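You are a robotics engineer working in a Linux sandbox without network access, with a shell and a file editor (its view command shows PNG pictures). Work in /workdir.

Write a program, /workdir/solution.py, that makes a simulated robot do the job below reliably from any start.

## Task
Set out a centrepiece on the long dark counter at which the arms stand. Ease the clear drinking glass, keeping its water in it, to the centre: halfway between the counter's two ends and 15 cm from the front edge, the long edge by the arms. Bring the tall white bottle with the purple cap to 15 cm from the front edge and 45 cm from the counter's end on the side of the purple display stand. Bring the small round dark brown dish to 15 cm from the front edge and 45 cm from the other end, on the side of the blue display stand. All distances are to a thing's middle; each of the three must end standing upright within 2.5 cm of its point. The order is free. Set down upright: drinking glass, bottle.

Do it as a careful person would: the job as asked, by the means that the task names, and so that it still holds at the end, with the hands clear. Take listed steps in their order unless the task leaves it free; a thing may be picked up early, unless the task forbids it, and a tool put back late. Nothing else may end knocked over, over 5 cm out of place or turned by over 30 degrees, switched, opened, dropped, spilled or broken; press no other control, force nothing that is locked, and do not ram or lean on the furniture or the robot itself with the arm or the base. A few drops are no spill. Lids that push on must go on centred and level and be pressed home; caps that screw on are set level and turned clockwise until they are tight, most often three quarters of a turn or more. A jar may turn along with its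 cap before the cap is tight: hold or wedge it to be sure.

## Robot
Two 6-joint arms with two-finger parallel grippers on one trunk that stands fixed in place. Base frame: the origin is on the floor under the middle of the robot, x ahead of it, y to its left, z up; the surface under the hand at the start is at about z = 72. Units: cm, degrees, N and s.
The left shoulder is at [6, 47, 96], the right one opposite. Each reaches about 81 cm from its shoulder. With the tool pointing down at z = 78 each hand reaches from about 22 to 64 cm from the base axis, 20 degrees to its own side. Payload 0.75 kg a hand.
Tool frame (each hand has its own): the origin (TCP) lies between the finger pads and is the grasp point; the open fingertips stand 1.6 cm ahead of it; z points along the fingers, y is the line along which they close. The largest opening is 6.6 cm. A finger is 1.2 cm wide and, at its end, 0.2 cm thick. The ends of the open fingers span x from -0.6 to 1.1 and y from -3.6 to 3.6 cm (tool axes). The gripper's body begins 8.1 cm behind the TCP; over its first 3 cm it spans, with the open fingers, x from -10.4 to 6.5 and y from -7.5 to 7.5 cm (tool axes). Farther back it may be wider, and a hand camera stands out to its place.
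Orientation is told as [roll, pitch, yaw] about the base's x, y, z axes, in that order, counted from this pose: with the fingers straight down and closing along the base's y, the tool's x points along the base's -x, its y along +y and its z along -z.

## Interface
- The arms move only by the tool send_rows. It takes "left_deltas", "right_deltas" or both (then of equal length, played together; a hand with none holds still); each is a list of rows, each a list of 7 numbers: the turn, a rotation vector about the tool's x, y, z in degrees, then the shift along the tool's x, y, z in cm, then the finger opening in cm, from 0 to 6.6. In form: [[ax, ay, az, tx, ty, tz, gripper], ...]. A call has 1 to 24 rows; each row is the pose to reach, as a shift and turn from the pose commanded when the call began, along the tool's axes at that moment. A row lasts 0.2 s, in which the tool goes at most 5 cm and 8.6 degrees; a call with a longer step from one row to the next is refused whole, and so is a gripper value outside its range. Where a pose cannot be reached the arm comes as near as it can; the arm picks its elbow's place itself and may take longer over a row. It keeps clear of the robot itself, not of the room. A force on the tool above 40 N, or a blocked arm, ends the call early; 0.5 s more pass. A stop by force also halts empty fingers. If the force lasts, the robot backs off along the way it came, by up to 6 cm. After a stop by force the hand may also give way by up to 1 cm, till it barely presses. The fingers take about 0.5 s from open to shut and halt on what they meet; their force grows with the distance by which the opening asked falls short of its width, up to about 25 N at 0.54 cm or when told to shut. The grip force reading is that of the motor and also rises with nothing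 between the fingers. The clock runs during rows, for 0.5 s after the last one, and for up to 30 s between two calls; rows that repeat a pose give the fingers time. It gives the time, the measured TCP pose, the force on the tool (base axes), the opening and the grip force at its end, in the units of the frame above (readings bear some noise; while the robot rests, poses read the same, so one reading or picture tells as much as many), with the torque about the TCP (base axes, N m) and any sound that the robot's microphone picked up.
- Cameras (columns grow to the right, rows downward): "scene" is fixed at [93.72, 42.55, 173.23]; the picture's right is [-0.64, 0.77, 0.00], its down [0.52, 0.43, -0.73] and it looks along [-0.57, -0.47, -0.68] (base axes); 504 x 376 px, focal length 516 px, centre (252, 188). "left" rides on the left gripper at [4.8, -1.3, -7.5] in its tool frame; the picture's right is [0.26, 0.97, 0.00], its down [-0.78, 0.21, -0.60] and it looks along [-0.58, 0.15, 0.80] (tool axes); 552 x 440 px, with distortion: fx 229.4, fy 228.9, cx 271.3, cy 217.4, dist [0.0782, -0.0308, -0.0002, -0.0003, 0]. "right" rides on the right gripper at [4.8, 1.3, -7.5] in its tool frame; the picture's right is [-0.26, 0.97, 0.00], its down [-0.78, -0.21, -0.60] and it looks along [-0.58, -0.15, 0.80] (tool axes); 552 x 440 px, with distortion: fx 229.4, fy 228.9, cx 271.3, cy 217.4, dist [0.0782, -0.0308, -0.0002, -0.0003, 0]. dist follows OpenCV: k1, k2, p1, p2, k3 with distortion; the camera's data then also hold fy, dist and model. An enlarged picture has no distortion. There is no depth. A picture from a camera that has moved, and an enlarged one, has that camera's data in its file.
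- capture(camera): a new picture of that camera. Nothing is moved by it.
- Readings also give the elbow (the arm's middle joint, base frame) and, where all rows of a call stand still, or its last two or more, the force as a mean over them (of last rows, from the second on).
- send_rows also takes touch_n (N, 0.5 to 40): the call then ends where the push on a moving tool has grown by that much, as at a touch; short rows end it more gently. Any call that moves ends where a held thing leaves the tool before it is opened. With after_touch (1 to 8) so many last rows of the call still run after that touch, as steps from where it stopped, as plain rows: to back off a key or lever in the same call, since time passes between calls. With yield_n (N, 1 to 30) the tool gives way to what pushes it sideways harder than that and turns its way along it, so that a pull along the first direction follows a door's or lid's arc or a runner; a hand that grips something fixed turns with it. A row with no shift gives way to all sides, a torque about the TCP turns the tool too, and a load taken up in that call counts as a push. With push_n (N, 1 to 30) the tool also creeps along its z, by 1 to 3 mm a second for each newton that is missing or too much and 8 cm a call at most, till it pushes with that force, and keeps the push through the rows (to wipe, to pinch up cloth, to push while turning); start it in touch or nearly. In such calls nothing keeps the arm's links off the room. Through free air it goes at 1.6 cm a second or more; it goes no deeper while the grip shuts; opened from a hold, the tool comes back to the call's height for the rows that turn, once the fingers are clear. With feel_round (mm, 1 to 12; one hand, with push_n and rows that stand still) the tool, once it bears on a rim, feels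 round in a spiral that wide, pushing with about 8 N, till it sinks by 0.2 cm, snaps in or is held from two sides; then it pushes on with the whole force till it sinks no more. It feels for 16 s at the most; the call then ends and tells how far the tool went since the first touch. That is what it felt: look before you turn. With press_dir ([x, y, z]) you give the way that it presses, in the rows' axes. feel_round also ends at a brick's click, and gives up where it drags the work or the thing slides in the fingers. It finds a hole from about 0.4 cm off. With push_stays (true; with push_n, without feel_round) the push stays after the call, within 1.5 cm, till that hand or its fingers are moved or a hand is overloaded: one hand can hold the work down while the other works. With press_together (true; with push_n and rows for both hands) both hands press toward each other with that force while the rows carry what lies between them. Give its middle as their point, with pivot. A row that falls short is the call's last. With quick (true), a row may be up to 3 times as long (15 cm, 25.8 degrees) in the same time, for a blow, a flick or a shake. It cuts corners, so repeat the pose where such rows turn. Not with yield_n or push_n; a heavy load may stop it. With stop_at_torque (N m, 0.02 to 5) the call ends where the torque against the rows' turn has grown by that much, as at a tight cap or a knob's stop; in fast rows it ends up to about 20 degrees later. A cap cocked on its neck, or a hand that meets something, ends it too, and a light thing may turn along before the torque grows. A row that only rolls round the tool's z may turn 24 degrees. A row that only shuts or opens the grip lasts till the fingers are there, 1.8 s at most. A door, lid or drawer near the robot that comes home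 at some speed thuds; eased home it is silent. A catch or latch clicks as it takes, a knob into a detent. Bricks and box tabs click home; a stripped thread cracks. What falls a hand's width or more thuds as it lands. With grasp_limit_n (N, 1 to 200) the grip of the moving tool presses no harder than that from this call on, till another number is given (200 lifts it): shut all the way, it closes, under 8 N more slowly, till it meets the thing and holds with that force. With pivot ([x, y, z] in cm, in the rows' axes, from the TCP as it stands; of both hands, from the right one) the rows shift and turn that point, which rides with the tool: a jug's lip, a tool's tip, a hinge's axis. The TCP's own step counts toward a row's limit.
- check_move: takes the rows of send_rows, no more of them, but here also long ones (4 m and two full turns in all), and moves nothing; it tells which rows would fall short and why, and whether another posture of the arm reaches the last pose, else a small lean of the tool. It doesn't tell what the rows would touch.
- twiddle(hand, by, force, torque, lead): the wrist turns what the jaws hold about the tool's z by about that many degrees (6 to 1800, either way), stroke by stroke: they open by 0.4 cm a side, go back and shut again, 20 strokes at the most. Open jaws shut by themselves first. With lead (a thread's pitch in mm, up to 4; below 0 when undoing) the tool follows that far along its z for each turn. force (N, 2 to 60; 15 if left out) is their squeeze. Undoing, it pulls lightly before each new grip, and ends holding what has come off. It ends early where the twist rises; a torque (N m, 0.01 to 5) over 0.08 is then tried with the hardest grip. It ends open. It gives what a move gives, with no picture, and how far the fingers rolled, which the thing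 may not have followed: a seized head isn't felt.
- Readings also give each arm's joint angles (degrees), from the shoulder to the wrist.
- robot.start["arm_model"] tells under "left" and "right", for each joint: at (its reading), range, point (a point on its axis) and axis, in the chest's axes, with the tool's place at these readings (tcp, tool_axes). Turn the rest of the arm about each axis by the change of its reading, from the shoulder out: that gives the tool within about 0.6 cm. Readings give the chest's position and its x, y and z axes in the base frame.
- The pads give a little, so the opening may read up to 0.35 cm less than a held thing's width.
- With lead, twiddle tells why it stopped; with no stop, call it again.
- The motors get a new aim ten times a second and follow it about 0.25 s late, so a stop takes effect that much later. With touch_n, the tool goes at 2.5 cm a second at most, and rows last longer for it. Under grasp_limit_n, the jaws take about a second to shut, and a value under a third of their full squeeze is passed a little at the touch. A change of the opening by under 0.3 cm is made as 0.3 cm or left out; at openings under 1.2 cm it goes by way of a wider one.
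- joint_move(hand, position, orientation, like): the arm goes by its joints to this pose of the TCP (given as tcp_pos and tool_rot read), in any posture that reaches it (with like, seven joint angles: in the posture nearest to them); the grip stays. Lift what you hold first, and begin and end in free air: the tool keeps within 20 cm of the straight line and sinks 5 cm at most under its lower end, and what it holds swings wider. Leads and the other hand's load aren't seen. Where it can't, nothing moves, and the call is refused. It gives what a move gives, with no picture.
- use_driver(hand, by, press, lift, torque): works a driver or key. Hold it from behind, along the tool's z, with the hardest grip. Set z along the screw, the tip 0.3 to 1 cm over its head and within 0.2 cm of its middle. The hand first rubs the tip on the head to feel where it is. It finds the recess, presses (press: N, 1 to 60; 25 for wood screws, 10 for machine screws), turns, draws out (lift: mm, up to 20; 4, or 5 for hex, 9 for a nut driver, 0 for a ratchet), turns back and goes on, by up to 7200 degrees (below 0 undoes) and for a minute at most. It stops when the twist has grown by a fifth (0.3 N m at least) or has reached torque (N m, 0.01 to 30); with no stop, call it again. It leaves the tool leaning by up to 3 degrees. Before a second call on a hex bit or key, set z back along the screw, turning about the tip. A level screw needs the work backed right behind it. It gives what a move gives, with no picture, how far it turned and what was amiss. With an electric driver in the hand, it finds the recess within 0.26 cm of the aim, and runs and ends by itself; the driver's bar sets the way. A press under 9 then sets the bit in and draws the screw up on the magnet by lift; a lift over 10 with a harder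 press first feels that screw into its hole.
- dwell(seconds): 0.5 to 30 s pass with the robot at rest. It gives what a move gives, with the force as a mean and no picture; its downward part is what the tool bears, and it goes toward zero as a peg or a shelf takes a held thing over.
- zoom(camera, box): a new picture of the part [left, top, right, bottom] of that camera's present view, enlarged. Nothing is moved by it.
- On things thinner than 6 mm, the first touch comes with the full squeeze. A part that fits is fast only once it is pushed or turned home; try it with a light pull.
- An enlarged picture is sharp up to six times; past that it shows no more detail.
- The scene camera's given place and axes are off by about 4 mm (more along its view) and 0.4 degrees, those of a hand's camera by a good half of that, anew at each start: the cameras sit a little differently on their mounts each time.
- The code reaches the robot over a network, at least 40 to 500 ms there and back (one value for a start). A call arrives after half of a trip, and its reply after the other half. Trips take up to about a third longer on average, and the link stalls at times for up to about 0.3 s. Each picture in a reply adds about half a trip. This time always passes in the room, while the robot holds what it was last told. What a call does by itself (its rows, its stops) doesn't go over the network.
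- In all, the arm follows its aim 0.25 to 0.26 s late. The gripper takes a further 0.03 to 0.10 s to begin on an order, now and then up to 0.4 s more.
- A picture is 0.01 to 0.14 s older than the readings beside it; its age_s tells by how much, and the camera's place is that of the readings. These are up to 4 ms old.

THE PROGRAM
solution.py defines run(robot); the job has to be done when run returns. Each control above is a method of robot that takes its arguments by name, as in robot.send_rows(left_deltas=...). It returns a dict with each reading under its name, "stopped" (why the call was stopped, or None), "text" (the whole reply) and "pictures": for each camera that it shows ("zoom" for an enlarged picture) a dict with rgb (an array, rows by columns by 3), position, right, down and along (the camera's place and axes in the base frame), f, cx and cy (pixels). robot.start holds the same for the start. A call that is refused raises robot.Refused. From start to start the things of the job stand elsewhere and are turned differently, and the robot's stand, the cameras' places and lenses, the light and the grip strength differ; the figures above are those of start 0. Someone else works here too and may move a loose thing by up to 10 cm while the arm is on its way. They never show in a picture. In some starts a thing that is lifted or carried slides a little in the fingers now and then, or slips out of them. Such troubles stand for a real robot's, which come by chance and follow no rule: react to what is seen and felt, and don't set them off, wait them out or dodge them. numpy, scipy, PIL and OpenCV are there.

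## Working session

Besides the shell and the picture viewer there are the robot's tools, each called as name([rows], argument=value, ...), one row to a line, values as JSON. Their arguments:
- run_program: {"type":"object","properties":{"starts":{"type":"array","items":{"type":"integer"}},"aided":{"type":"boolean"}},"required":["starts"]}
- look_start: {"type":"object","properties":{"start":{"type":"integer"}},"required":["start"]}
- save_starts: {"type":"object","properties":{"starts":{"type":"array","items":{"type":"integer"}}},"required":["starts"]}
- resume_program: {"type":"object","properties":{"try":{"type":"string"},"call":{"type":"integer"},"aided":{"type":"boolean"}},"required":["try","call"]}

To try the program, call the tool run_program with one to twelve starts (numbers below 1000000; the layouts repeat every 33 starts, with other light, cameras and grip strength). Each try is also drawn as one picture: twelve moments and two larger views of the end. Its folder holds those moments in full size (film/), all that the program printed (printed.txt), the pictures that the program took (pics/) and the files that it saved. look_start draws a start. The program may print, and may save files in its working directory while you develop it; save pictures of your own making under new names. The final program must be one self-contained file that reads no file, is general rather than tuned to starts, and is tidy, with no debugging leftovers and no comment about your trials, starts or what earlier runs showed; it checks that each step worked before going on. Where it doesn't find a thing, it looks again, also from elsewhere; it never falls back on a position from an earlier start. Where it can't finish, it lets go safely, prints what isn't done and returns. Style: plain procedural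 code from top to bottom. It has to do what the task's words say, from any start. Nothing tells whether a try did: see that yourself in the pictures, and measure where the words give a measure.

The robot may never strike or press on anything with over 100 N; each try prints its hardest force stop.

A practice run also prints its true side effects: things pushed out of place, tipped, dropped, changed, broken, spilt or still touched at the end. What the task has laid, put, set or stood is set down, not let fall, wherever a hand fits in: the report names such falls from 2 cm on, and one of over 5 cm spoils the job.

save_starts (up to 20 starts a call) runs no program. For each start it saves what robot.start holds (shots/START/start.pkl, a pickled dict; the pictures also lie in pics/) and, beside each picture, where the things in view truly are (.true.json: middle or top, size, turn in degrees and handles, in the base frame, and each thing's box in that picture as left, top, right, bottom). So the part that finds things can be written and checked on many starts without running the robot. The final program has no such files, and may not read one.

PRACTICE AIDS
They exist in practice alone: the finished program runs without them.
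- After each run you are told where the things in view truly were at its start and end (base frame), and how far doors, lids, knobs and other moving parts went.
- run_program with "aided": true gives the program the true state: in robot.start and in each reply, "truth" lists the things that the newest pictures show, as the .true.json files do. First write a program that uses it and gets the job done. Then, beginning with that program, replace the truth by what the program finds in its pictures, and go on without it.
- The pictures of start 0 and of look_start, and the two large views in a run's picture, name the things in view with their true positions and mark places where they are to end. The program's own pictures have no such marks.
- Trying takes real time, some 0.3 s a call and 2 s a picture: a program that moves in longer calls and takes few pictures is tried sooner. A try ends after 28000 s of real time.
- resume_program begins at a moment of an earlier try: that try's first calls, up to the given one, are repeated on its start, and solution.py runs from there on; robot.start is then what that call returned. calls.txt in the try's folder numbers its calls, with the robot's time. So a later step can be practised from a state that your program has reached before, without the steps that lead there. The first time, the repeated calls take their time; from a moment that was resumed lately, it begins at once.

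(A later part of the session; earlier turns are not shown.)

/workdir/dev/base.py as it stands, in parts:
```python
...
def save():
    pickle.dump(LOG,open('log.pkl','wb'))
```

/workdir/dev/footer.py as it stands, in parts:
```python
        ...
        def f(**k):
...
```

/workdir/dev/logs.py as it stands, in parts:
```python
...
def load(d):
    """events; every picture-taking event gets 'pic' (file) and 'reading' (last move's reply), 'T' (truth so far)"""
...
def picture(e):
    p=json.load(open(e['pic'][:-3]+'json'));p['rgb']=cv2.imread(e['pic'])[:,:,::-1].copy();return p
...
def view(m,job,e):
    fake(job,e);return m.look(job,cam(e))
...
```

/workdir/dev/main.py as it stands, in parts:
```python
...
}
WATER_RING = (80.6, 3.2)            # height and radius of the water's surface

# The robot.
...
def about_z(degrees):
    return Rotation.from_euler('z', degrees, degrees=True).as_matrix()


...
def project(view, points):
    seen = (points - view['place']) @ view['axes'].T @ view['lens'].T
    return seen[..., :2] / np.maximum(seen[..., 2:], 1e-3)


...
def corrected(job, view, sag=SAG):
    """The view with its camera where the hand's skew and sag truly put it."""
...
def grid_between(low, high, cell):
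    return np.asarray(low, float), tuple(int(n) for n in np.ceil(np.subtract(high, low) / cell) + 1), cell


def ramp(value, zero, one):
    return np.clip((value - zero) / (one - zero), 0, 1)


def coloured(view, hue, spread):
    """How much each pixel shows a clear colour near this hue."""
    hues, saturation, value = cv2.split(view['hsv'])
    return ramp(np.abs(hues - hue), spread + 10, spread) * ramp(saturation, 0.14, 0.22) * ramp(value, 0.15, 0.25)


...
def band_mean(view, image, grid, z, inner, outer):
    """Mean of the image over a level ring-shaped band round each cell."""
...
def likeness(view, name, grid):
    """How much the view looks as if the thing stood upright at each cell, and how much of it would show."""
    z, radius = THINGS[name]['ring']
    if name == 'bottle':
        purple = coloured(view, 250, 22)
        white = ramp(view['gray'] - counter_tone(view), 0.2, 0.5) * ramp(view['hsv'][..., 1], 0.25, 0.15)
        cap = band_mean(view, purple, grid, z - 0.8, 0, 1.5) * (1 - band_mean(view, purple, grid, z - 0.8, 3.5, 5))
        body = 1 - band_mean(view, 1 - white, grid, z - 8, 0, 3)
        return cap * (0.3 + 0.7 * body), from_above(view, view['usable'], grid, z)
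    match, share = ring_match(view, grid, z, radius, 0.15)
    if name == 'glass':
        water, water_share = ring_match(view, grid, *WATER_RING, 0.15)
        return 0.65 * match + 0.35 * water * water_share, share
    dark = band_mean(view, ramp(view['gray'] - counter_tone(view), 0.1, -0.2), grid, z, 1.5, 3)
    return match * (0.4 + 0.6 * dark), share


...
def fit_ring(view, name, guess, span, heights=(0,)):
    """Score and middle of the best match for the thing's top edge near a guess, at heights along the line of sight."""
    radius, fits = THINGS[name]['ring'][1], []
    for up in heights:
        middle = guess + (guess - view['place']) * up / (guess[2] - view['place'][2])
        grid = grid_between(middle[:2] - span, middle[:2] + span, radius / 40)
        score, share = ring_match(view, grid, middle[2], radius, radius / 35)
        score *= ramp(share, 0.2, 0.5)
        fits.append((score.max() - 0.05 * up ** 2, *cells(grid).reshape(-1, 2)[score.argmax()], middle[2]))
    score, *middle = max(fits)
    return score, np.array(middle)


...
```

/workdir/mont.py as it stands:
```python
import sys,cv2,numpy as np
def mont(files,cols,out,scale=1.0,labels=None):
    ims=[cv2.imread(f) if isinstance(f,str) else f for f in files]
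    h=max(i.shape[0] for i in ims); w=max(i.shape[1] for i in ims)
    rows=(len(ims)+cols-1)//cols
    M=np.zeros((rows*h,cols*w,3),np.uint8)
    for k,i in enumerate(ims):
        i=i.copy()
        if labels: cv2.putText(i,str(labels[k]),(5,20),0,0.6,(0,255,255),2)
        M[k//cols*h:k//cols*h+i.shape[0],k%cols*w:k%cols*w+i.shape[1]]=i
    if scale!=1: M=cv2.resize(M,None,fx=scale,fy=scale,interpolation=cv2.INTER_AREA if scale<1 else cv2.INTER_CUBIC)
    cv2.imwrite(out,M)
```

```bash
cd /workdir/dev; cat show.py | head -50; python - <<'E'
import pickle, numpy as np
np.set_printoptions(precision=2, suppress=True)
L=pickle.load(open('/workdir/runs/013_start147/log.pkl','rb'))
for e in L:
    if e['kind']=='fn' and e['fn'] in('sight','find_things','next_move','approach','carry','choose_hold','find_goals','measure_counter'):
        d=e['data']
        if e['fn']=='choose_hold': d=d[:3]
        print(e['n'],e['fn'],round(e['cpu'],1),d)
E
```

```text
import pickle,sys,glob,numpy as np
np.set_printoptions(precision=2,suppress=True,linewidth=220)
N={'glass':'drinking glass','dish':'small dish','bottle':'lotion bottle'}
def th(t): return {} if t is None else {x['name']:x for x in (t['things'] if isinstance(t,dict) else t)}
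def show(d,only=None,lo=0,hi=9999):
    L=pickle.load(open(d+'/log.pkl','rb'));name=None;n=0
    for e in L:
        n=e.get('n',n)
        if e['kind']=='fn' and e['fn']=='next_move': name=e['data'][0]
        if not(lo<=n<=hi) or (only and name!=only): continue
        if e['kind']=='fn' and e['fn'] not in('survey','find_path','find_clutter'): print('  #',e['fn'],str(e['data']).replace('array','').replace('np.float64','').replace('\n','')[:230])
        if e['kind']=='call' and e['call']=='send_rows':
            hs=[k[:-7] for k in e['args'] if k.endswith('deltas')]
            if len(hs)>1: continue
            h=hs[0];r=e['reply'];t=th(e.get('truth')).get(N.get(name))
            print(e['n'],r['time_s'],h[0],r[h+'_tcp_pos'],r[h+'_tool_rot'],'F',np.round(r[h+'_force']).astype(int),'gap',r[h+'_finger_gap'],'push' if 'push_n' in e['args'] else '',r['stopped'] or '',(t['centre'],t['tilt'],t['foot_top_z'][0]) if t else '')
if __name__=='__main__':
    d=sorted(glob.glob('../runs/*'+sys.argv[1]))[-1]
    a=sys.argv[2:]
    if a and a[0].isdigit(): show(d,None,int(a[0]),int(a[1]))
    else: show(d,*a)
37 measure_counter 1.4 {'ok': True, 'edges': array([-24.14,  54.16,  52.19,  71.78]), 'counter_axes': array([[ 1.  ,  0.01],
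       [-0.01,  1.  ]]), 'skew': {'left': array([2.81, 0.33, 2.28]), 'right': array([-1.21,  1.6 , -3.62])}}
38 find_things 4.1 {'bottle': array([31.94, 11.42]), 'dish': array([ 42.34, -30.18]), 'glass': array([ 44.94, -42.98])}
38 find_goals 0.1 {'bottle': array([39.17,  6.99]), 'glass': array([ 39.09, -10.  ]), 'dish': array([ 39.  , -26.98])}
38 next_move 0.3 ('dish', array([ 39.  , -26.98]))
39 choose_hold 0.0 ('dish', ('right', 1, 8, array([0., 0.])), array([ 39.  , -26.98]))
42 sight 0.0 ('right', 'dish', array([ 42.34, -30.18,  75.2 ]), array([ 41.99, -30.37,  75.2 ]))
44 sight 0.0 ('right', 'dish', array([ 41.99, -30.37,  75.2 ]), array([ 42.01, -30.12,  75.2 ]))
47 sight 0.0 ('right', 'dish', array([ 42.  , -30.24,  75.2 ]), array([ 42.33, -29.99,  75.2 ]))
47 approach 0.1 ('dish', array([ 42.  , -30.24,  75.2 ]))
61 carry 0.3 ('dish', True)
87 find_things 2.2 {'bottle': array([31.74, 11.42]), 'dish': array([ 38.74, -27.18]), 'glass': array([ 44.74, -43.18])}
87 next_move 0.1 ('glass', array([ 39.09, -10.  ]))
88 choose_hold 0.0 ('glass', ('right', -1, 12, array([0., 0.])), array([ 39.09, -10.  ]))
91 sight 0.0 ('right', 'glass', array([ 44.74, -43.18,  84.35]), array([ 44.65, -43.49,  84.35]))
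93 sight 0.0 ('right', 'glass', array([ 44.65, -43.49,  84.35]), array([ 44.68, -43.57,  84.35]))
96 sight 0.0 ('right', 'glass', array([ 44.66, -43.53,  84.35]), array([ 45.46, -43.5 ,  84.35]))
96 approach 0.1 ('glass', array([ 44.66, -43.53,  84.35]))
134 carry 0.7 ('glass', True)
160 find_things 2.1 {'bottle': array([31.74, 11.42]), 'dish': array([ 38.74, -27.38]), 'glass': array([39.14, -9.38])}
160 next_move 0.0 ('bottle', array([39.17,  6.99]))
161 choose_hold 0.0 ('bottle', ('left', 1, 25, array([0., 0.])), array([39.17,  6.99]))
164 sight 0.1 ('left', 'bottle', array([31.74, 11.42, 97.1 ]), array([32.04, 10.85, 97.1 ]))
166 sight 0.1 ('left', 'bottle', array([32.04, 10.85, 97.1 ]), array([32.14, 10.77, 96.9 ]))
169 sight 0.1 ('left', 'bottle', array([32.09, 10.81, 97.  ]), array([31.85, 14.76, 98.  ]))
169 approach 0.2 ('bottle', None)
193 find_things 2.1 {'bottle': array([31.74, 11.42]), 'dish': array([ 38.74, -27.18]), 'glass': array([39.14, -9.38])}
193 next_move 0.0 ('bottle', array([39.17,  6.99]))
194 choose_hold 0.0 ('bottle', ('left', -1, 25, array([0., 0.])), array([39.17,  6.99]))
197 sight 0.1 ('left', 'bottle', array([31.74, 11.42, 97.1 ]), array([32.  , 10.81, 97.1 ]))
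199 sight 0.1 ('left', 'bottle', array([32.  , 10.81, 97.1 ]), array([32.14, 10.73, 96.9 ]))
202 sight 0.1 ('left', 'bottle', array([32.07, 10.77, 97.  ]), array([31.98, 10.76, 97.  ]))
202 approach 0.2 ('bottle', array([32.07, 10.77, 97.  ]))
218 carry 0.3 ('bottle', True)
244 find_things 2.1 {'bottle': array([37.94,  7.82]), 'dish': array([ 38.74, -27.18]), 'glass': array([38.94, -9.38])}
244 next_move 0.0 ('bottle', array([39.17,  6.99]))
245 choose_hold 0.0 ('bottle', ('left', -1, 25, array([0., 0.])), array([39.17,  6.99]))
248 sight 0.1 ('left', 'bottle', array([37.94,  7.82, 97.1 ]), array([38.89,  7.35, 96.9 ]))
250 sight 0.1 ('left', 'bottle', array([38.89,  7.35, 96.9 ]), array([38.93,  7.3 , 96.9 ]))
253 sight 0.1 ('left', 'bottle', array([38.91,  7.33, 96.9 ]), array([38.6 , 11.24, 97.9 ]))
253 approach 0.2 ('bottle', None)
277 find_things 2.2 {'bottle': array([37.94,  7.82]), 'dish': array([ 38.74, -27.38]), 'glass': array([39.14, -9.38])}
277 next_move 0.0 ('bottle', array([39.17,  6.99]))
278 choose_hold 0.0 ('bottle', ('left', 1, 25, array([0., 0.])), array([39.17,  6.99]))
281 sight 0.1 ('left', 'bottle', array([37.94,  7.82, 97.1 ]), array([38.89,  7.35, 96.9 ]))
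283 sight 0.1 ('left', 'bottle', array([38.89,  7.35, 96.9 ]), array([38.93,  7.3 , 96.9 ]))
286 sight 0.1 ('left', 'bottle', array([38.91,  7.32, 96.9 ]), array([38.99,  7.1 , 96.9 ]))
286 approach 0.2 ('bottle', array([38.91,  7.32, 96.9 ]))
298 carry 0.2 ('bottle', True)
324 find_things 2.2 {'bottle': array([39.34,  6.02]), 'dish': array([ 38.74, -27.38]), 'glass': array([39.14, -9.38])}
```

```bash
cd /workdir/dev; ls ../runs/013_start147 ../runs/013_start147/pics | head -12; python - <<'E'
from PIL import Image
import glob
fs=[glob.glob(f'/workdir/runs/013_start147/pics/{n:03d}_left*.png') for n in (169,202,253,286)]
print(fs)
ims=[Image.open(f[0]).convert('RGB') for f in fs if f]
W=Image.new('RGB',(552*2,440*2))
for i,im in enumerate(ims): W.paste(im,(552*(i%2),440*(i//2)))
W.save('/workdir/v/z.png')
E
```

```text
../runs/013_start147:
calls.txt
film
film.png
log.pkl
pics
printed.txt
solution.py

../runs/013_start147/pics:
000_left.json
000_left.png
[['/workdir/runs/013_start147/pics/169_left.png'], [], [], []]
```

View /workdir/v/z.png

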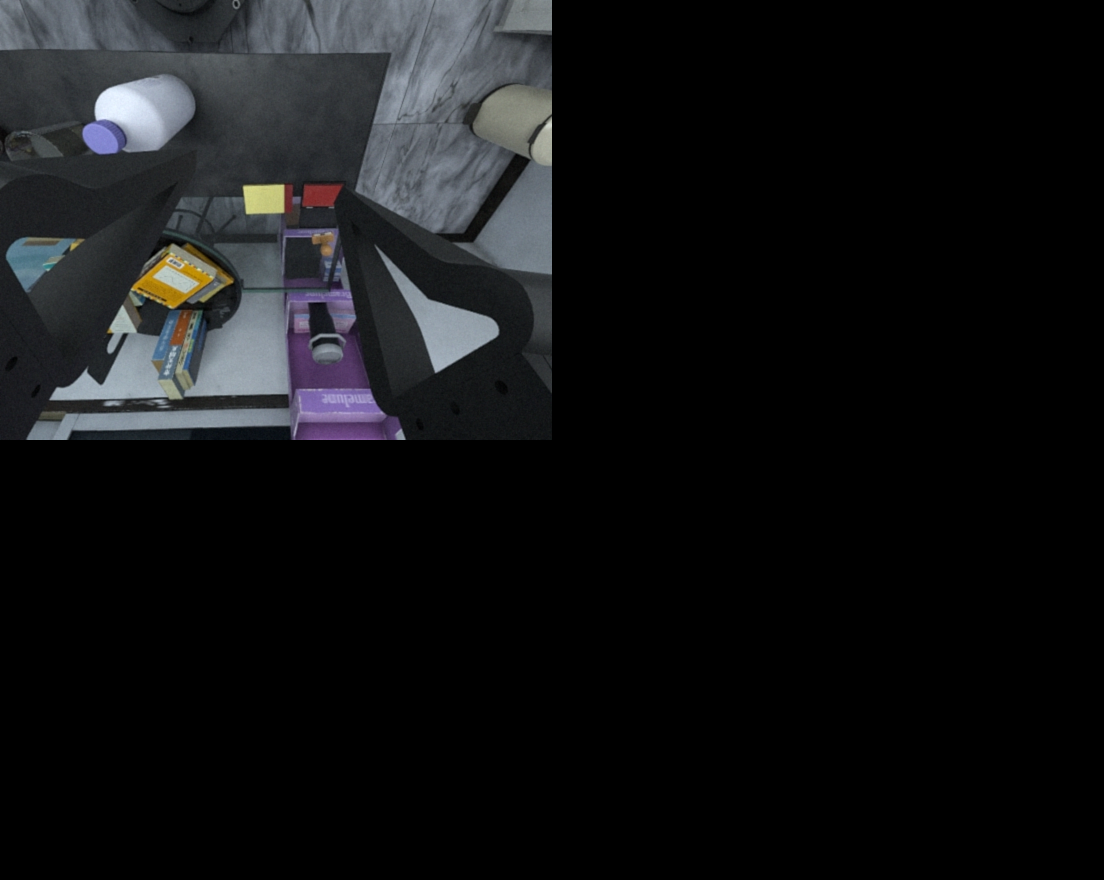

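```bash
cd /workdir/dev; sed -n 155,172p ../runs/013_start147/calls.txt; ls ../runs/013_start147/pics | grep png | sed -n 75,100p | tr '\n' ' '; cat ih3.py | head -30; ls
```

```text
155 189.0 s capture
156 189.5 s capture
157 193.0 s send_rows
158 193.3 s capture
159 193.8 s capture
160 194.3 s capture
161 196.9 s check_move
162 199.5 s send_rows
163 200.7 s send_rows
164 201.1 s capture
165 203.1 s send_rows
166 203.4 s capture
167 205.3 s send_rows
168 206.7 s send_rows
169 207.0 s capture
170 209.3 s send_rows
171 210.5 s send_rows
172 213.1 s send_rows
158_right.png 165_left.png 166_right.png 169_left.png 170_right.png 172_left.png 173_right.png 175_left.png 176_right.png 178_left.png 179_right.png 182_left.png 183_right.png 185_left.png 186_right.png 187_scene.png 191_left.png 193_left.png 197_left.png 201_left.png 202_right.png 204_left.png 206_right.png 208_left.png 209_right.png 211_left.png from logs import *
import main as m,sys
sys.path.insert(0,'..')
from mont import mont
np.set_printoptions(precision=2,suppress=True,linewidth=220)
ims=[];labs=[]
for d in sorted(glob.glob('../runs/'+sys.argv[1]+'*')):
    L=load(d[8:]);job={};last=None
    for i,e in enumerate(L):
        if e['kind']=='call' and e['call']=='capture': last=e
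        if e['kind']!='fn': continue
        if e['fn']=='measure_counter': job.update(e['data'])
        if e['fn']=='choose_hold' and e['data'][1]: name=e['data'][0];hand,side,tilt,sw=e['data'][1]
        if e['fn']=='mark_hold':
            fake(job,last);mark=m.mark_hold(job,name,hand,e['data']);row=[];first=last
            t=last['T'].get(N[name]);ref=np.array(last['reading'][hand+'_tcp_pos'])[2]-t['centre'][2] if t else 0
        if e['fn']=='still_held':
            fake(job,last);gap,pattern=mark
            padded = np.pad(m.edge_pattern(m.look(job, hand)), ((50, 50), (3, 3), (0, 0)))
            match = cv2.matchTemplate(padded, pattern, cv2.TM_CCORR).max(1) / (pattern ** 2).sum()
            t=last['T'].get(N[name])
            row.append('%d/%d/g%.2f[z%.1f t%s]'%(100*match.max(),match.argmax()-50,last['reading'][hand+'_finger_gap']-gap,t['foot_top_z'][0]-72,t['tilt']) if t else '')
        if e['fn']=='carry':
            print(d[12:],e['n'],name,side,tilt,e['data'][1],' '.join(row))
            if not e['data'][1]: ims+=[bright(first['pic']),bright(last['pic'])];labs+=[d[12:]+' %d'%first['n'],last['n']]
if ims: mont(ims[:16],4,'../v/z.png',0.7,labs)
adj.py
all005.pkl
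base.py
cover.py
cover2.py
cover3.py
e1.py
e2.py
e3.py
ev1.py
fd1.py
fd2.py
fd3.py
fd4.py
footer.py
glob1.py
glob2.py
glob3.py
ih1.py
ih2.py
ih3.py
logs.py
main.py
main_v1.py
main_v2.py
main_v3.py
main_v4.py
mg1.py
moved.py
off1.py
plan1.py
plan2.py
reg.py
reg2.py
ring.py
ring2.py
sfm.py
show.py
stat1.py
stat2.py
summ.py
sv1.py
sv2.py
vis.py
vis0.py
```

```bash
cd /workdir/dev; cat logs.py; cat mg1.py
```

```text
import pickle,glob,json,types,numpy as np,cv2
from show import th,N
def load(d):
    """events; every picture-taking event gets 'pic' (file) and 'reading' (last move's reply), 'T' (truth so far)"""
    d=sorted(glob.glob('../runs/*'+d))[-1]
    L=pickle.load(open(d+'/log.pkl','rb'))
    F=sorted((f for f in glob.glob(d+'/pics/*.png') if '/000_' not in f),key=lambda f:int(f.split('/')[-1].split('_')[0]))
    it=iter(F);reading=L[0]['reply'];T={};name=None
    for e in L:
        for t in (e.get('truth'),e.get('reply',{}).get('truth')): T={**T,**th(t)}
        if e['kind']=='fn' and e['fn']=='next_move' and e['data']: name=e['data'][0]
        if e['kind']=='call':
            if e['call']=='send_rows': reading=e['reply']
            if e['call'] in('capture','zoom') or 'truth' in e: e['pic']=next(it,None)
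        e['reading']=reading;e['T']=T;e['name']=name
    return L
def picture(e):
    p=json.load(open(e['pic'][:-3]+'json'));p['rgb']=cv2.imread(e['pic'])[:,:,::-1].copy();return p
def cam(e): return e['pic'].split('_')[-1][:-4]
def fake(job,e):
    p=picture(e);job['reading']=e['reading'];job['robot']=types.SimpleNamespace(capture=lambda camera:dict(pictures={camera:p}))
def view(m,job,e):
    fake(job,e);return m.look(job,cam(e))
def bright(f): return (255*(cv2.imread(f)/255.)**0.7).astype(np.uint8)
from logs import *
import main as m,sys
from multiprocessing import Pool
np.set_printoptions(precision=1,suppress=True,linewidth=250)
def work(d):
    L=load(d[8:]);job={}
    e=[e for e in L if e['kind']=='fn' and e['fn']=='measure_counter'][-1];job.update(e['data'])
    ev=[x for x in L if x['kind']=='call' and x['call']=='capture' and x['n']<=e['n']]
    V=[view(m,job,x) for x in ev];C=[m.corrected(job,v) for v in V]
    front, back, left, right = job['edges']
    behind = m.grid_between((back, -right), (back + 40, left), 1.0)
    p,b=[sum(m.from_above(v,m.coloured(v,h,20)*v['usable'],behind,72) for v in C).sum(0) for h in(280,195)];a=np.arange(len(p))-right
    n=np.zeros(4,int)
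    for v,c in zip(V,C):
        for k in {ed for ed,px,cnt in m.edge_lines(v) if np.abs(m.inside_edges(job,m.on_counter(c,px))[:,ed]).max()<1.5}: n[k]+=1
    cl=[x for x in L if x['kind']=='fn' and x['fn']=='find_clutter'][0]['data'];P=m.cells(m.counter_grid(job,1.0))[cl==0]
    k,lab,st,cen=cv2.connectedComponentsWithStats((cl==0).astype(np.uint8))
    blobs=' '.join('%d@(%d,%d)'%(s[4],c[1],c[0]-62) for s,c in zip(st[1:],cen[1:]))
    return '%s views %d purple %.0f@%.0f blue %.0f@%.0f edges %s n %s skew %s %s clutter %s'%(d[8:],len(V),p.sum(),p@a/p.sum(),b.sum(),b@a/b.sum(),job['edges'],n,*job['skew'].values(),blobs)
if __name__=='__main__':
    cv2.setNumThreads(1)
    for s in Pool(2).map(work,sorted(glob.glob('../runs/'+sys.argv[1]+'*'))): print(s)
```

```bash
cd /workdir/dev; cat > bs1.py <<'E'
from logs import *
import main as m,sys
sys.path.insert(0,'..')
from mont import mont
np.set_printoptions(precision=2,suppress=True,linewidth=220)
L=load('013_start147');job={};ims=[];labs=[]
for e in L:
    if e['kind']=='call' and e['call']=='capture': last=e
    if e['kind']!='fn': continue
    if e['fn']=='measure_counter': job.update(e['data'])
    if e['fn']=='sight' and e['n'] in (169,202,253,286):
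        hand,name,guess,r=e['data']
        v=m.corrected(job,view(m,job,last),0)
        print(e['n'],m.fit_ring(v,name,guess,2.5,np.arange(-1,1.1,.2)),m.fit_ring(v,name,guess,1.0,np.arange(-1,1.1,.2)))
        p=picture(last);im=cv2.undistort(p['rgb'],v['lens'],np.array(p['dist']))[:,:,::-1].copy()
        ring=m.project(v,r+1.75*m.about_z(np.arange(0,360,6))[...,0])
        cv2.polylines(im,[ring.astype(np.int32)],True,(0,255,0),1)
        ims.append(im);labs.append(e['n'])
mont(ims,2,'../v/z.png',1.0,labs)
E
python bs1.py
```

```text
169 (np.float64(0.5544723987579346), array([31.85, 14.76, 98.  ])) (np.float64(0.5337907075881958), array([32.06, 10.69, 97.  ]))
202 (np.float64(0.48123466968536377), array([31.98, 10.76, 97.  ])) (np.float64(0.4837089478969574), array([31.99, 10.77, 97.  ]))
253 (np.float64(0.4426721155643464), array([38.6 , 11.24, 97.9 ])) (np.float64(0.43509042263031006), array([39.  ,  7.16, 96.9 ]))
286 (np.float64(0.4615984857082367), array([38.99,  7.1 , 96.9 ])) (np.float64(0.4683187007904053), array([39.01,  7.07, 96.9 ]))
```

View /workdir/v/z.png

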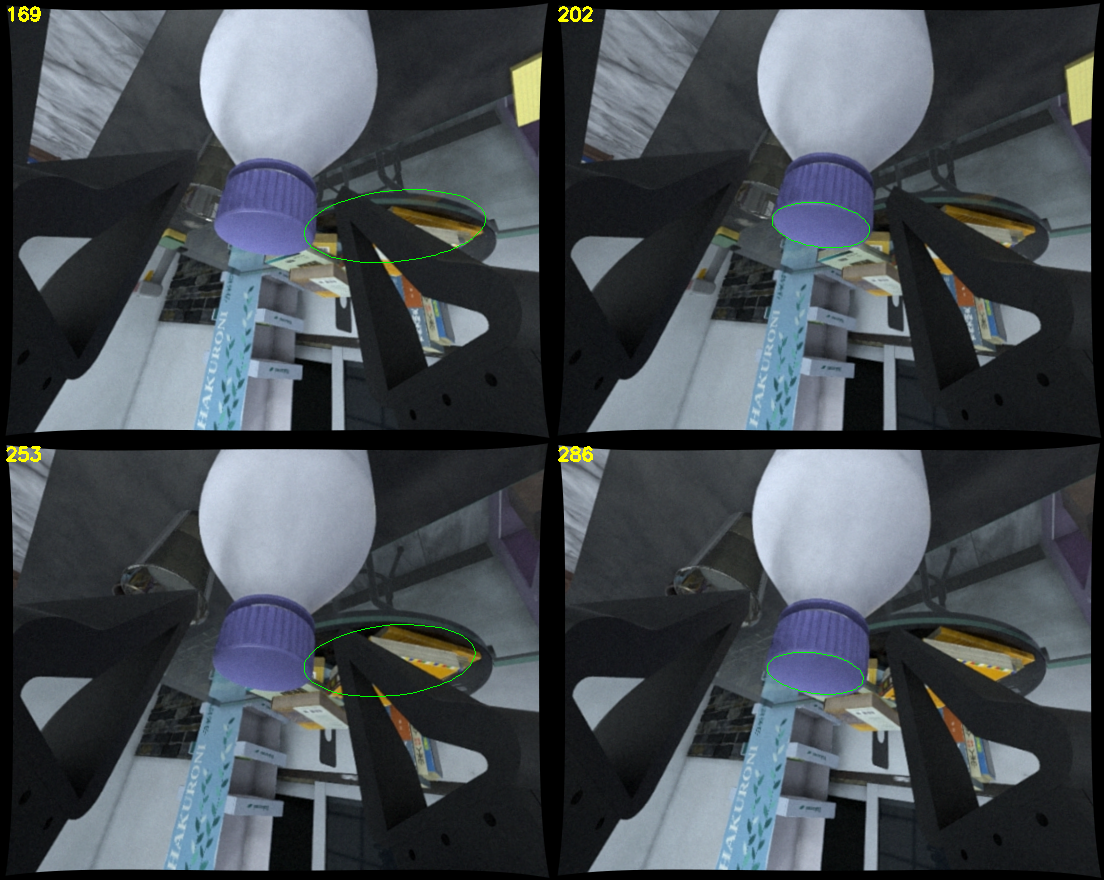

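```bash
cd /workdir/dev; python - <<'E'
s=open('main.py').read()
old="""        score *= ramp(share, 0.2, 0.5)
        fits.append"""
new="""        score *= ramp(share, 0.2, 0.5)
        if name == 'bottle':
            score *= ramp(band_mean(view, coloured(view, *CAP_HUE), grid, middle[2], 0, radius), 0.1, 0.4)
        fits.append"""
assert old in s
s=s.replace(old,new)
old="purple = coloured(view, 250, 22)"
assert old in s
s=s.replace(old,"purple = coloured(view, *CAP_HUE)")
old="WATER_RING = (80.6, 3.2)            # height and radius of the water's surface\n"
s=s.replace(old,old+"CAP_HUE = (250, 22)                 # hue of the bottle's cap, and its spread\n")
open('main.py','w').write(s)
E
cat > bs2.py <<'E'
from logs import *
import main as m,sys,time
from multiprocessing import Pool
np.set_printoptions(precision=2,suppress=True,linewidth=220)
def work(d):
    L=load(d[8:]);job={};out=[];k=0
    for e in L:
        if e['kind']=='call' and e['call']=='capture': last=e
        if e['kind']!='fn': continue
        if e['fn']=='measure_counter': job.update(e['data'])
        if e['fn']=='choose_hold': k=0
        if e['fn']=='sight' and e['data'][1]=='bottle':
            hand,name,guess,r=e['data']
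            v=m.corrected(job,view(m,job,last),0)
            t=time.process_time()
            s,mid=m.fit_ring(v,name,guess,3.5 if k==0 else 2.5,np.arange(-1,1.1,.2));k+=1
            t=time.process_time()-t
            g=m.grid_between(mid[:2],mid[:2]+.1,1.75/40)
            p=m.band_mean(v,m.coloured(v,*m.CAP_HUE),g,mid[2],0,1.75)[0,0]
            out.append((d[8:],e['n'],k,s,p,np.nan if r is None else np.linalg.norm(mid-r),np.linalg.norm(mid-guess),t))
    return out
if __name__=='__main__':
    cv2.setNumThreads(1)
    R=sum(Pool(2).map(work,[d for p in sys.argv[1:] for d in sorted(glob.glob('../runs/'+p+'*'))]),[])
    A=np.array([r[2:] for r in R],float)
    print(len(R),'score min',A[:,1].min(),'purple pct',np.percentile(A[:,2],[0,5,50]),'cpu',A[:,5].max())
    for r in R:
        if not r[5]<0.05 or r[4]<0.7 or r[3]<0.35: print(r[:3],np.array(r[3:]))
E
python bs2.py 008 009 011 012 013
```

```text
174 score min 0.38475778698921204 purple pct [0.97 0.99 1.  ] cpu 0.13825390999999998
('013_start147', 169, 3) [0.53 0.99 4.16 0.11 0.1 ]
('013_start147', 253, 3) [0.44 1.   4.2  0.16 0.1 ]
```

```bash
cd /workdir/dev; sed -i 's/middle\[2\], 0, radius), 0.1, 0.4)/middle[2], 0, radius), 0.3, 0.7)/' main.py; python bs2.py 012 013; awk 'length>120' main.py | wc -l; cp main.py ../solution.py; cp main.py main_v5.py; grep -n "open(\|truth\|pickle" ../solution.py; md5sum ../solution.py
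```

```text
72 score min 0.4388331472873688 purple pct [0.97 0.99 1.  ] cpu 0.1408026229999999
('013_start147', 169, 3) [0.53 0.99 4.16 0.11 0.1 ]
('013_start147', 253, 3) [0.44 1.   4.2  0.16 0.1 ]
0
ae54c804de5b6590715d3f6f9ca3c9cb  ../solution.py
```

run_program(starts=[165,167,169,171,173,175,177,179,180,182], aided=false)

```text
start 165: the program ran to its end; ended at 287 s after 228 calls; force stops 0; side effects: none; picture: runs/014_start165/film.png
truly, at the start (base frame, cm): drinking glass middle [34.0, -54.8, 78.2], turned -102.0 degrees; table top top [59.7, -10.0, 72.0], turned -90.0 degrees; lotion bottle middle [29.2, 1.9, 84.4], turned 170.0 degrees; small dish middle [35.8, -40.2, 73.6], turned 27.0 degrees; bottle cap middle [29.2, 1.9, 96.3], turned 170.0 degrees; barcode scanner middle [57.5, -67.5, 81.6], turned -90.0 degrees; sponge middle [53.0, -57.0, 73.6]
truly, at the end (base frame, cm): drinking glass middle [40.1, -10.3, 78.2], turned -38.0 degrees; table top top [59.7, -10.0, 72.0], turned -90.0 degrees; lotion bottle middle [38.7, 7.5, 84.4], turned -178.0 degrees; small dish middle [39.3, -28.1, 73.6], turned 40.0 degrees; bottle cap middle [38.7, 7.5, 96.3], turned -178.0 degrees
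truly, parts that move: barcode scanner trigger turns from 0 (shut) to 12 (open) degrees: -0 at the start, -0 to -0 on the way, -0 at the end; ink pad lid turns from 0 (shut) to 178 (open) degrees: 178 at the start, 178 to 178 on the way, 178 at the end; back half of the hundred years paperback turns from 0 (shut) to 178 (open) degrees: -0 at the start, -0 to -0 on the way, -0 at the end; back half of the business basics paperback turns from 0 (shut) to 178 (open) degrees: -0 at the start, -0 to -0 on the way, -0 at the end; front half of the school diaries paperback turns from 0 (shut) to 178 (open) degrees: -0 at the start, -0 to -0 on the way, -0 at the end; back half of the highland journeys paperback turns from 0 (shut) to 178 (open) degrees: -0 at the start, -0 to -0 on the way, -0 at the end; back half of the writing handbook hardback turns from 0 (shut) to 178 (open) degrees: -0 at the start, -0 to -0 on the way, -0 at the end; back half of the world letters paperback turns from 0 (shut) to 178 (open) degrees: -0 at the start, -0 to -0 on the way, -0 at the end
Done: the bottle stands 0.9 cm from its point.
Done: the dish stands 0.8 cm from its point.
Done: the glass stands 0.6 cm from its point.

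start 167: the program ran to its end; ended at 383 s after 277 calls; force stops 0; side effects: none; picture: runs/014_start167/film.png
truly, at the start (base frame, cm): drinking glass middle [36.6, -23.4, 78.2], turned -83.0 degrees; table top top [64.7, 0.0, 72.0], turned -90.0 degrees; lotion bottle middle [42.8, 43.6, 84.4], turned 169.0 degrees; small dish middle [44.0, -10.3, 73.6], turned 76.0 degrees; bottle cap middle [42.8, 43.6, 96.3], turned 169.0 degrees; slip pad middle [59.8, 40.0, 72.4], turned 2.0 degrees
truly, at the end (base frame, cm): drinking glass middle [45.2, -0.1, 78.2], turned -44.0 degrees; table top top [64.7, 0.0, 72.0], turned -90.0 degrees; lotion bottle middle [45.1, 17.1, 84.4], turned 141.0 degrees; small dish middle [44.4, -17.7, 73.6], turned 114.0 degrees; bottle cap middle [45.1, 17.1, 96.3], turned 141.0 degrees
truly, parts that move: barcode scanner trigger turns from 0 (shut) to 12 (open) degrees: -0 at the start, -0 to -0 on the way, -0 at the end; back half of the hundred years paperback turns from 0 (shut) to 178 (open) degrees: -0 at the start, -0 to -0 on the way, -0 at the end; back half of the business basics paperback turns from 0 (shut) to 178 (open) degrees: -0 at the start, -0 to -0 on the way, -0 at the end; front half of the school diaries paperback turns from 0 (shut) to 178 (open) degrees: -0 at the start, -0 to -0 on the way, -0 at the end; back half of the highland journeys paperback turns from 0 (shut) to 178 (open) degrees: -0 at the start, -0 to -0 on the way, -0 at the end; back half of the writing handbook hardback turns from 0 (shut) to 178 (open) degrees: -0 at the start, -0 to -0 on the way, -0 at the end; back half of the world letters paperback turns from 0 (shut) to 178 (open) degrees: -0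 at the start, -0 to -0 on the way, -0 at the end; front half of the old prose paperback turns from 0 (shut) to 178 (open) degrees: -0 at the start, -0 to -0 on the way, -0 at the end
Done: the bottle stands 0.7 cm from its point.
Done: the dish stands 0.4 cm from its point.
Done: the glass stands 0.8 cm from its point.

start 169: the program ran to its end; ended at 464 s after 368 calls; force stops 0; side effects: none; picture: runs/014_start169/film.png
truly, at the start (base frame, cm): drinking glass middle [40.5, -61.7, 78.2], turned -87.0 degrees; table top top [59.7, -10.0, 72.0], turned -90.0 degrees; lotion bottle middle [29.5, 16.9, 84.4], turned -39.0 degrees; small dish middle [35.3, -24.6, 73.6], turned -122.0 degrees; bottle cap middle [29.5, 16.9, 96.3], turned -39.0 degrees; sponge middle [53.0, -57.0, 73.6]; barcode scanner middle [57.5, -67.5, 81.6], turned -90.0 degrees
truly, at the end (base frame, cm): drinking glass middle [39.4, -9.8, 78.2], turned -25.0 degrees; table top top [59.7, -10.0, 72.0], turned -90.0 degrees; lotion bottle middle [38.3, 8.1, 84.4], turned -47.0 degrees; small dish middle [38.6, -26.5, 73.6], turned -121.0 degrees; bottle cap middle [38.3, 8.1, 96.3], turned -47.0 degrees
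truly, parts that move: barcode scanner trigger turns from 0 (shut) to 12 (open) degrees: -0 at the start, -0 to -0 on the way, -0 at the end; ink pad lid turns from 0 (shut) to 178 (open) degrees: 178 at the start, 178 to 178 on the way, 178 at the end; back half of the hundred years paperback turns from 0 (shut) to 178 (open) degrees: -0 at the start, -0 to -0 on the way, -0 at the end; back half of the business basics paperback turns from 0 (shut) to 178 (open) degrees: -0 at the start, -0 to -0 on the way, -0 at the end; back half of the writing handbook hardback turns from 0 (shut) to 178 (open) degrees: -0 at the start, -0 to -0 on the way, -0 at the end; back half of the highland journeys paperback turns from 0 (shut) to 178 (open) degrees: -0 at the start, -0 to -0 on the way, -0 at the end; front half of the school diaries paperback turns from 0 (shut) to 178 (open) degrees: -0 at the start, -0 to -0 on the way, -0 at the end; back half of the world letters paperback turns from 0 (shut) to 178 (open) degrees: -0 at the start, -0 to -0 on the way, -0 at the end
Done: the bottle stands 1.8 cm from its point.
Done: the dish stands 0.8 cm from its point.
Done: the glass stands 0.3 cm from its point.

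start 171: the program ran to its end; ended at 185 s after 202 calls; force stops 0; side effects: none; picture: runs/014_start171/film.png
truly, at the start (base frame, cm): drinking glass middle [46.8, -32.5, 78.2], turned -54.0 degrees; table top top [59.7, -5.0, 72.0], turned -90.0 degrees; lotion bottle middle [34.2, 13.7, 84.4], turned -26.0 degrees; small dish middle [36.3, -18.5, 73.6], turned 11.0 degrees; bottle cap middle [34.2, 13.7, 96.3], turned -26.0 degrees
truly, at the end (base frame, cm): drinking glass middle [40.2, -3.8, 78.2], turned -12.0 degrees; table top top [59.7, -5.0, 72.0], turned -90.0 degrees; lotion bottle middle [38.7, 12.6, 84.4], turned -23.0 degrees; small dish middle [39.0, -22.7, 73.6], turned 24.0 degrees; bottle cap middle [38.7, 12.6, 96.3], turned -23.0 degrees; barcode scanner trigger middle [54.1, -62.5, 84.5], turned to -0.0 degrees (shut 0.0, open 12.0)
truly, parts that move: barcode scanner trigger turns from 0 (shut) to 12 (open) degrees: -0 at the start, -0 to -0 on the way, -0 at the end; ink pad lid turns from 0 (shut) to 178 (open) degrees: 178 at the start, 178 to 178 on the way, 178 at the end; back half of the hundred years paperback turns from 0 (shut) to 178 (open) degrees: -0 at the start, -0 to -0 on the way, -0 at the end; back half of the business basics paperback turns from 0 (shut) to 178 (open) degrees: -0 at the start, -0 to -0 on the way, -0 at the end; back half of the writing handbook hardback turns from 0 (shut) to 178 (open) degrees: -0 at the start, -0 to -0 on the way, -0 at the end; back half of the highland journeys paperback turns from 0 (shut) to 178 (open) degrees: -0 at the start, -0 to -0 on the way, -0 at the end; front half of the school diaries paperback turns from 0 (shut) to 178 (open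) degrees: -0 at the start, -0 to -0 on the way, -0 at the end; back half of the world letters paperback turns from 0 (shut) to 178 (open) degrees: -0 at the start, -0 to -0 on the way, -0 at the end
Done: the bottle stands 0.5 cm from its point.
Done: the dish stands 0.7 cm from its point.
Done: the glass stands 1.3 cm from its point.

start 173: the program ran to its end; ended at 311 s after 260 calls; force stops 0; side effects: none; picture: runs/014_start173/film.png
truly, at the start (base frame, cm): drinking glass middle [33.1, -61.0, 78.2], turned -175.0 degrees; table top top [54.7, -5.0, 72.0], turned -90.0 degrees; lotion bottle middle [23.9, 15.9, 84.4], turned -114.0 degrees; small dish middle [31.8, -35.0, 73.6], turned 35.0 degrees; bottle cap middle [23.9, 15.9, 96.3], turned -114.0 degrees; barcode scanner trigger middle [49.1, -62.5, 84.5], turned to -0.0 degrees (shut 0.0, open 12.0); barcode scanner middle [52.5, -62.5, 81.6], turned -90.0 degrees; sponge middle [48.0, -52.0, 73.6]
truly, at the end (base frame, cm): drinking glass middle [33.8, -5.6, 78.2], turned -99.0 degrees; table top top [54.7, -5.0, 72.0], turned -90.0 degrees; lotion bottle middle [34.2, 11.7, 84.4], turned -105.0 degrees; small dish middle [34.0, -22.5, 73.6], turned 40.0 degrees; bottle cap middle [34.2, 11.7, 96.4], turned -105.0 degrees; barcode scanner trigger middle [49.1, -62.5, 84.5], turned to -0.0 degrees (shut 0.0, open 12.0); barcode scanner middle [52.5, -62.5, 81.6], turned -90.0 degrees
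truly, parts that move: barcode scanner trigger turns from 0 (shut) to 12 (open) degrees: -0 at the start, -0 to -0 on the way, -0 at the end; ink pad lid turns from 0 (shut) to 178 (open) degrees: 178 at the start, 178 to 178 on the way, 178 at the end; back half of the hundred years paperback turns from 0 (shut) to 178 (open) degrees: -0 at the start, -0 to -0 on the way, -0 at the end; back half of the business basics paperback turns from 0 (shut) to 178 (open) degrees: -0 at the start, -0 to -0 on the way, -0 at the end; front half of the school diaries paperback turns from 0 (shut) to 178 (open) degrees: -0 at the start, -0 to -0 on the way, -0 at the end; back half of the highland journeys paperback turns from 0 (shut) to 178 (open) degrees: -0 at the start, -0 to -0 on the way, -0 at the end
The fingers did not get round the dish; looking again.
Done: the bottle stands 0.2 cm from its point.
Done: the dish stands 0.9 cm from its point.
Done: the glass stands 0.5 cm from its point.

start 175: the program ran to its end; ended at 214 s after 216 calls; force stops 0; side effects: none; picture: runs/014_start175/film.png
truly, at the start (base frame, cm): drinking glass middle [34.5, -43.1, 78.2], turned -4.0 degrees; table top top [64.8, -10.0, 72.0], turned -90.0 degrees; lotion bottle middle [45.4, 13.7, 84.4], turned 132.0 degrees; small dish middle [38.9, -22.6, 73.6], turned 35.0 degrees; bottle cap middle [45.4, 13.7, 96.3], turned 132.0 degrees; sponge middle [58.0, -57.0, 73.6]; barcode scanner middle [62.5, -67.5, 81.6], turned -90.0 degrees
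truly, at the end (base frame, cm): drinking glass middle [44.9, -9.3, 78.2], turned 33.0 degrees; table top top [64.8, -10.0, 72.0], turned -90.0 degrees; lotion bottle middle [44.2, 6.7, 84.4], turned 128.0 degrees; small dish middle [45.1, -27.4, 73.6], turned 47.0 degrees
truly, parts that move: barcode scanner trigger turns from 0 (shut) to 12 (open) degrees: -0 at the start, -0 to -0 on the way, -0 at the end; back half of the hundred years paperback turns from 0 (shut) to 178 (open) degrees: -0 at the start, -0 to -0 on the way, -0 at the end; back half of the business basics paperback turns from 0 (shut) to 178 (open) degrees: -0 at the start, -0 to -0 on the way, -0 at the end; front half of the school diaries paperback turns from 0 (shut) to 178 (open) degrees: -0 at the start, -0 to -0 on the way, -0 at the end; back half of the writing handbook hardback turns from 0 (shut) to 178 (open) degrees: -0 at the start, -0 to -0 on the way, -0 at the end; back half of the highland journeys paperback turns from 0 (shut) to 178 (open) degrees: -0 at the start, -0 to -0 on the way, -0 at the end; back half of the world letters paperback turns from 0 (shut) to 178 (open) degrees: -0 at the start, -0 to -0 on the way, -0 at the end
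Done: the bottle stands 0.5 cm from its point.
Done: the dish stands 0.7 cm from its point.
Done: the glass stands 0.8 cm from its point.

start 177: the program ran to its end; ended at 364 s after 294 calls; force stops 0; side effects: none; picture: runs/014_start177/film.png
truly, at the start (base frame, cm): drinking glass middle [30.5, -58.7, 78.2], turned -178.0 degrees; table top top [59.8, -10.0, 72.0], turned -90.0 degrees; lotion bottle middle [40.6, 14.7, 84.4], turned 109.0 degrees; small dish middle [31.8, -30.7, 73.6], turned 108.0 degrees; bottle cap middle [40.6, 14.7, 96.3], turned 109.0 degrees; sponge middle [53.0, -57.0, 73.6]; barcode scanner middle [57.5, -67.5, 81.6], turned -90.0 degrees; slip pad middle [54.8, 30.0, 72.4], turned 2.0 degrees
truly, at the end (base frame, cm): drinking glass middle [38.8, -10.3, 78.2], turned -105.0 degrees; table top top [59.8, -10.0, 72.0], turned -90.0 degrees; lotion bottle middle [39.0, 7.4, 84.4], turned 103.0 degrees; small dish middle [38.9, -27.1, 73.6], turned 122.0 degrees; bottle cap middle [39.0, 7.4, 96.3], turned 103.0 degrees
truly, parts that move: barcode scanner trigger turns from 0 (shut) to 12 (open) degrees: -0 at the start, -0 to -0 on the way, -0 at the end; ink pad lid turns from 0 (shut) to 178 (open) degrees: 178 at the start, 178 to 178 on the way, 178 at the end; back half of the hundred years paperback turns from 0 (shut) to 178 (open) degrees: -0 at the start, -0 to -0 on the way, -0 at the end; back half of the business basics paperback turns from 0 (shut) to 178 (open) degrees: -0 at the start, -0 to -0 on the way, -0 at the end; back half of the writing handbook hardback turns from 0 (shut) to 178 (open) degrees: -0 at the start, -0 to -0 on the way, -0 at the end; back half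 of the highland journeys paperback turns from 0 (shut) to 178 (open) degrees: -0 at the start, -0 to -0 on the way, -0 at the end; front half of the school diaries paperback turns from 0 (shut) to 178 (open) degrees: -0 at the start, -0 to -0 on the way, -0 at the end; back half of the world letters paperback turns from 0 (shut) to 178 (open) degrees: -0 at the start, -0 to -0 on the way, -0 at the end
The glass shifted in the fingers and was set down; looking again.
The fingers did not get round the dish; looking again.
Done: the bottle stands 0.4 cm from its point.
Done: the dish stands 0.3 cm from its point.
Done: the glass stands 0.4 cm from its point.

start 179: the program ran to its end; ended at 371 s after 259 calls; force stops 0; side effects: none; picture: runs/014_start179/film.png
truly, at the start (base frame, cm): drinking glass middle [62.8, -41.9, 78.2], turned -83.0 degrees; table top top [59.7, -10.0, 72.0], turned -90.0 degrees; lotion bottle middle [51.7, 10.4, 84.4], turned 150.0 degrees; small dish middle [50.8, -26.3, 73.6], turned 64.0 degrees; bottle cap middle [51.7, 10.4, 96.3], turned 150.0 degrees; sponge middle [53.0, -57.0, 73.6]; barcode scanner trigger middle [54.1, -67.5, 84.5], turned to -0.0 degrees (shut 0.0, open 12.0); barcode scanner middle [57.5, -67.5, 81.6], turned -90.0 degrees
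truly, at the end (base frame, cm): drinking glass middle [39.6, -9.4, 78.2], turned -40.0 degrees; table top top [59.7, -10.0, 72.0], turned -90.0 degrees; lotion bottle middle [38.3, 7.6, 84.4], turned 137.0 degrees; small dish middle [38.9, -26.6, 73.6], turned 58.0 degrees; bottle cap middle [38.3, 7.6, 96.3], turned 137.0 degrees
truly, parts that move: barcode scanner trigger turns from 0 (shut) to 12 (open) degrees: -0 at the start, -0 to -0 on the way, -0 at the end; ink pad lid turns from 0 (shut) to 178 (open) degrees: 178 at the start, 178 to 178 on the way, 178 at the end; back half of the business basics paperback turns from 0 (shut) to 178 (open) degrees: -0 at the start, -0 to -0 on the way, -0 at the end; back half of the hundred years paperback turns from 0 (shut) to 178 (open) degrees: -0 at the start, -0 to -0 on the way, -0 at the end; back half of the highland journeys paperback turns from 0 (shut) to 178 (open) degrees: -0 at the start, -0 to -0 on the way, -0 at the end; front half of the school diaries paperback turns from 0 (shut) to 178 (open) degrees: -0 at the start, -0 to -0 on the way, -0 at the end; back half of the world letters paperback turns from 0 (shut) to 178 (open) degrees: -0 at the start, -0 to -0 on the way, -0 at the end; back half of the writing handbook hardback turns from 0 (shut) to 178 (open) degrees: -0 at the start, -0 to -0 on the way, -0 at the end
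The glass shifted in the fingers and was set down; looking again.
Done: the bottle stands 1.0 cm from its point.
Done: the dish stands 0.6 cm from its point.
Done: the glass stands 0.7 cm from its point.

start 180: the program ran to its end; ended at 217 s after 212 calls; force stops 0; side effects: none; picture: runs/014_start180/film.png
truly, at the start (base frame, cm): drinking glass middle [45.2, -43.1, 78.2], turned 70.0 degrees; table top top [59.8, -10.0, 72.0], turned -90.0 degrees; lotion bottle middle [31.9, 11.0, 84.4], turned 163.0 degrees; small dish middle [42.9, -30.4, 73.6], turned 7.0 degrees; bottle cap middle [31.9, 11.0, 96.3], turned 163.0 degrees; sponge middle [53.0, -57.0, 73.6]
truly, at the end (base frame, cm): drinking glass middle [39.3, -9.8, 78.2], turned 125.0 degrees; table top top [59.8, -10.0, 72.0], turned -90.0 degrees; lotion bottle middle [38.4, 6.8, 84.4], turned 167.0 degrees; small dish middle [39.2, -27.2, 73.6], turned 6.0 degrees
truly, parts that move: barcode scanner trigger turns from 0 (shut) to 12 (open) degrees: -0 at the start, -0 to -0 on the way, -0 at the end; ink pad lid turns from 0 (shut) to 178 (open) degrees: 178 at the start, 178 to 178 on the way, 178 at the end; back half of the hundred years paperback turns from 0 (shut) to 178 (open) degrees: -0 at the start, -0 to -0 on the way, -0 at the end; back half of the business basics paperback turns from 0 (shut) to 178 (open) degrees: -0 at the start, -0 to -0 on the way, -0 at the end; front half of the school diaries paperback turns from 0 (shut) to 178 (open) degrees: -0 at the start, -0 to -0 on the way, -0 at the end; back half of the writing handbook hardback turns from 0 (shut) to 178 (open) degrees: -0 at the start, -0 to -0 on the way, -0 at the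 end; back half of the highland journeys paperback turns from 0 (shut) to 178 (open) degrees: -0 at the start, -0 to -0 on the way, -0 at the end; back half of the world letters paperback turns from 0 (shut) to 178 (open) degrees: -0 at the start, -0 to -0 on the way, -0 at the end
Done: the bottle stands 1.4 cm from its point.
Done: the dish stands 0.5 cm from its point.
Done: the glass stands 0.4 cm from its point.

start 182: the program ran to its end; ended at 271 s after 271 calls; force stops 0; side effects: none; picture: runs/014_start182/film.png
truly, at the start (base frame, cm): drinking glass middle [42.2, -43.1, 78.2], turned 95.0 degrees; table top top [59.7, 0.0, 72.0], turned -90.0 degrees; lotion bottle middle [49.9, 25.7, 84.4], turned -18.0 degrees; small dish middle [33.0, -11.1, 73.6], turned -51.0 degrees; bottle cap middle [49.9, 25.7, 96.3], turned -18.0 degrees; sponge middle [53.0, -47.0, 73.6]
truly, at the end (base frame, cm): drinking glass middle [38.2, 0.5, 78.2], turned 160.0 degrees; table top top [59.7, 0.0, 72.0], turned -90.0 degrees; lotion bottle middle [40.0, 16.9, 84.4], turned -37.0 degrees; small dish middle [38.1, -16.7, 73.6], turned -52.0 degrees; bottle cap middle [40.0, 16.9, 96.3], turned -37.0 degrees; barcode scanner trigger middle [54.1, -57.5, 84.5], turned to -0.0 degrees (shut 0.0, open 12.0); barcode scanner middle [57.5, -57.5, 81.6], turned -90.0 degrees
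truly, parts that move: barcode scanner trigger turns from 0 (shut) to 12 (open) degrees: -0 at the start, -0 to -0 on the way, -0 at the end; ink pad lid turns from 0 (shut) to 178 (open) degrees: 178 at the start, 178 to 178 on the way, 178 at the end; back half of the hundred years paperback turns from 0 (shut) to 178 (open) degrees: -0 at the start, -0 to -0 on the way, -0 at the end; back half of the business basics paperback turns from 0 (shut) to 178 (open) degrees: -0 at the start, -0 to -0 on the way, -0 at the end; front half of the school diaries paperback turns from 0 (shut) to 178 (open) degrees: -0 at the start, -0 to -0 on the way, -0 at the end; back half of the writing handbook hardback turns from 0 (shut) to 178 (open) degrees: -0 at the start, -0 to -0 on the way, -0 at the end; back half of the highland journeys paperback turns from 0 (shut) to 178 (open) degrees: -0 at the start, -0 to -0 on the way, -0 at the end; back half of the world letters paperback turns from 0 (shut) to 178 (open) degrees: -0 at the start, -0 to -0 on the way, -0 at the end
Done: the bottle stands 0.5 cm from its point.
Done: the dish stands 1.3 cm from its point.
Done: the glass stands 1.2 cm from its point.
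```

```bash
cd /workdir/dev; cat main.py footer.py > ../solution.py
```

```text
(no output)
```

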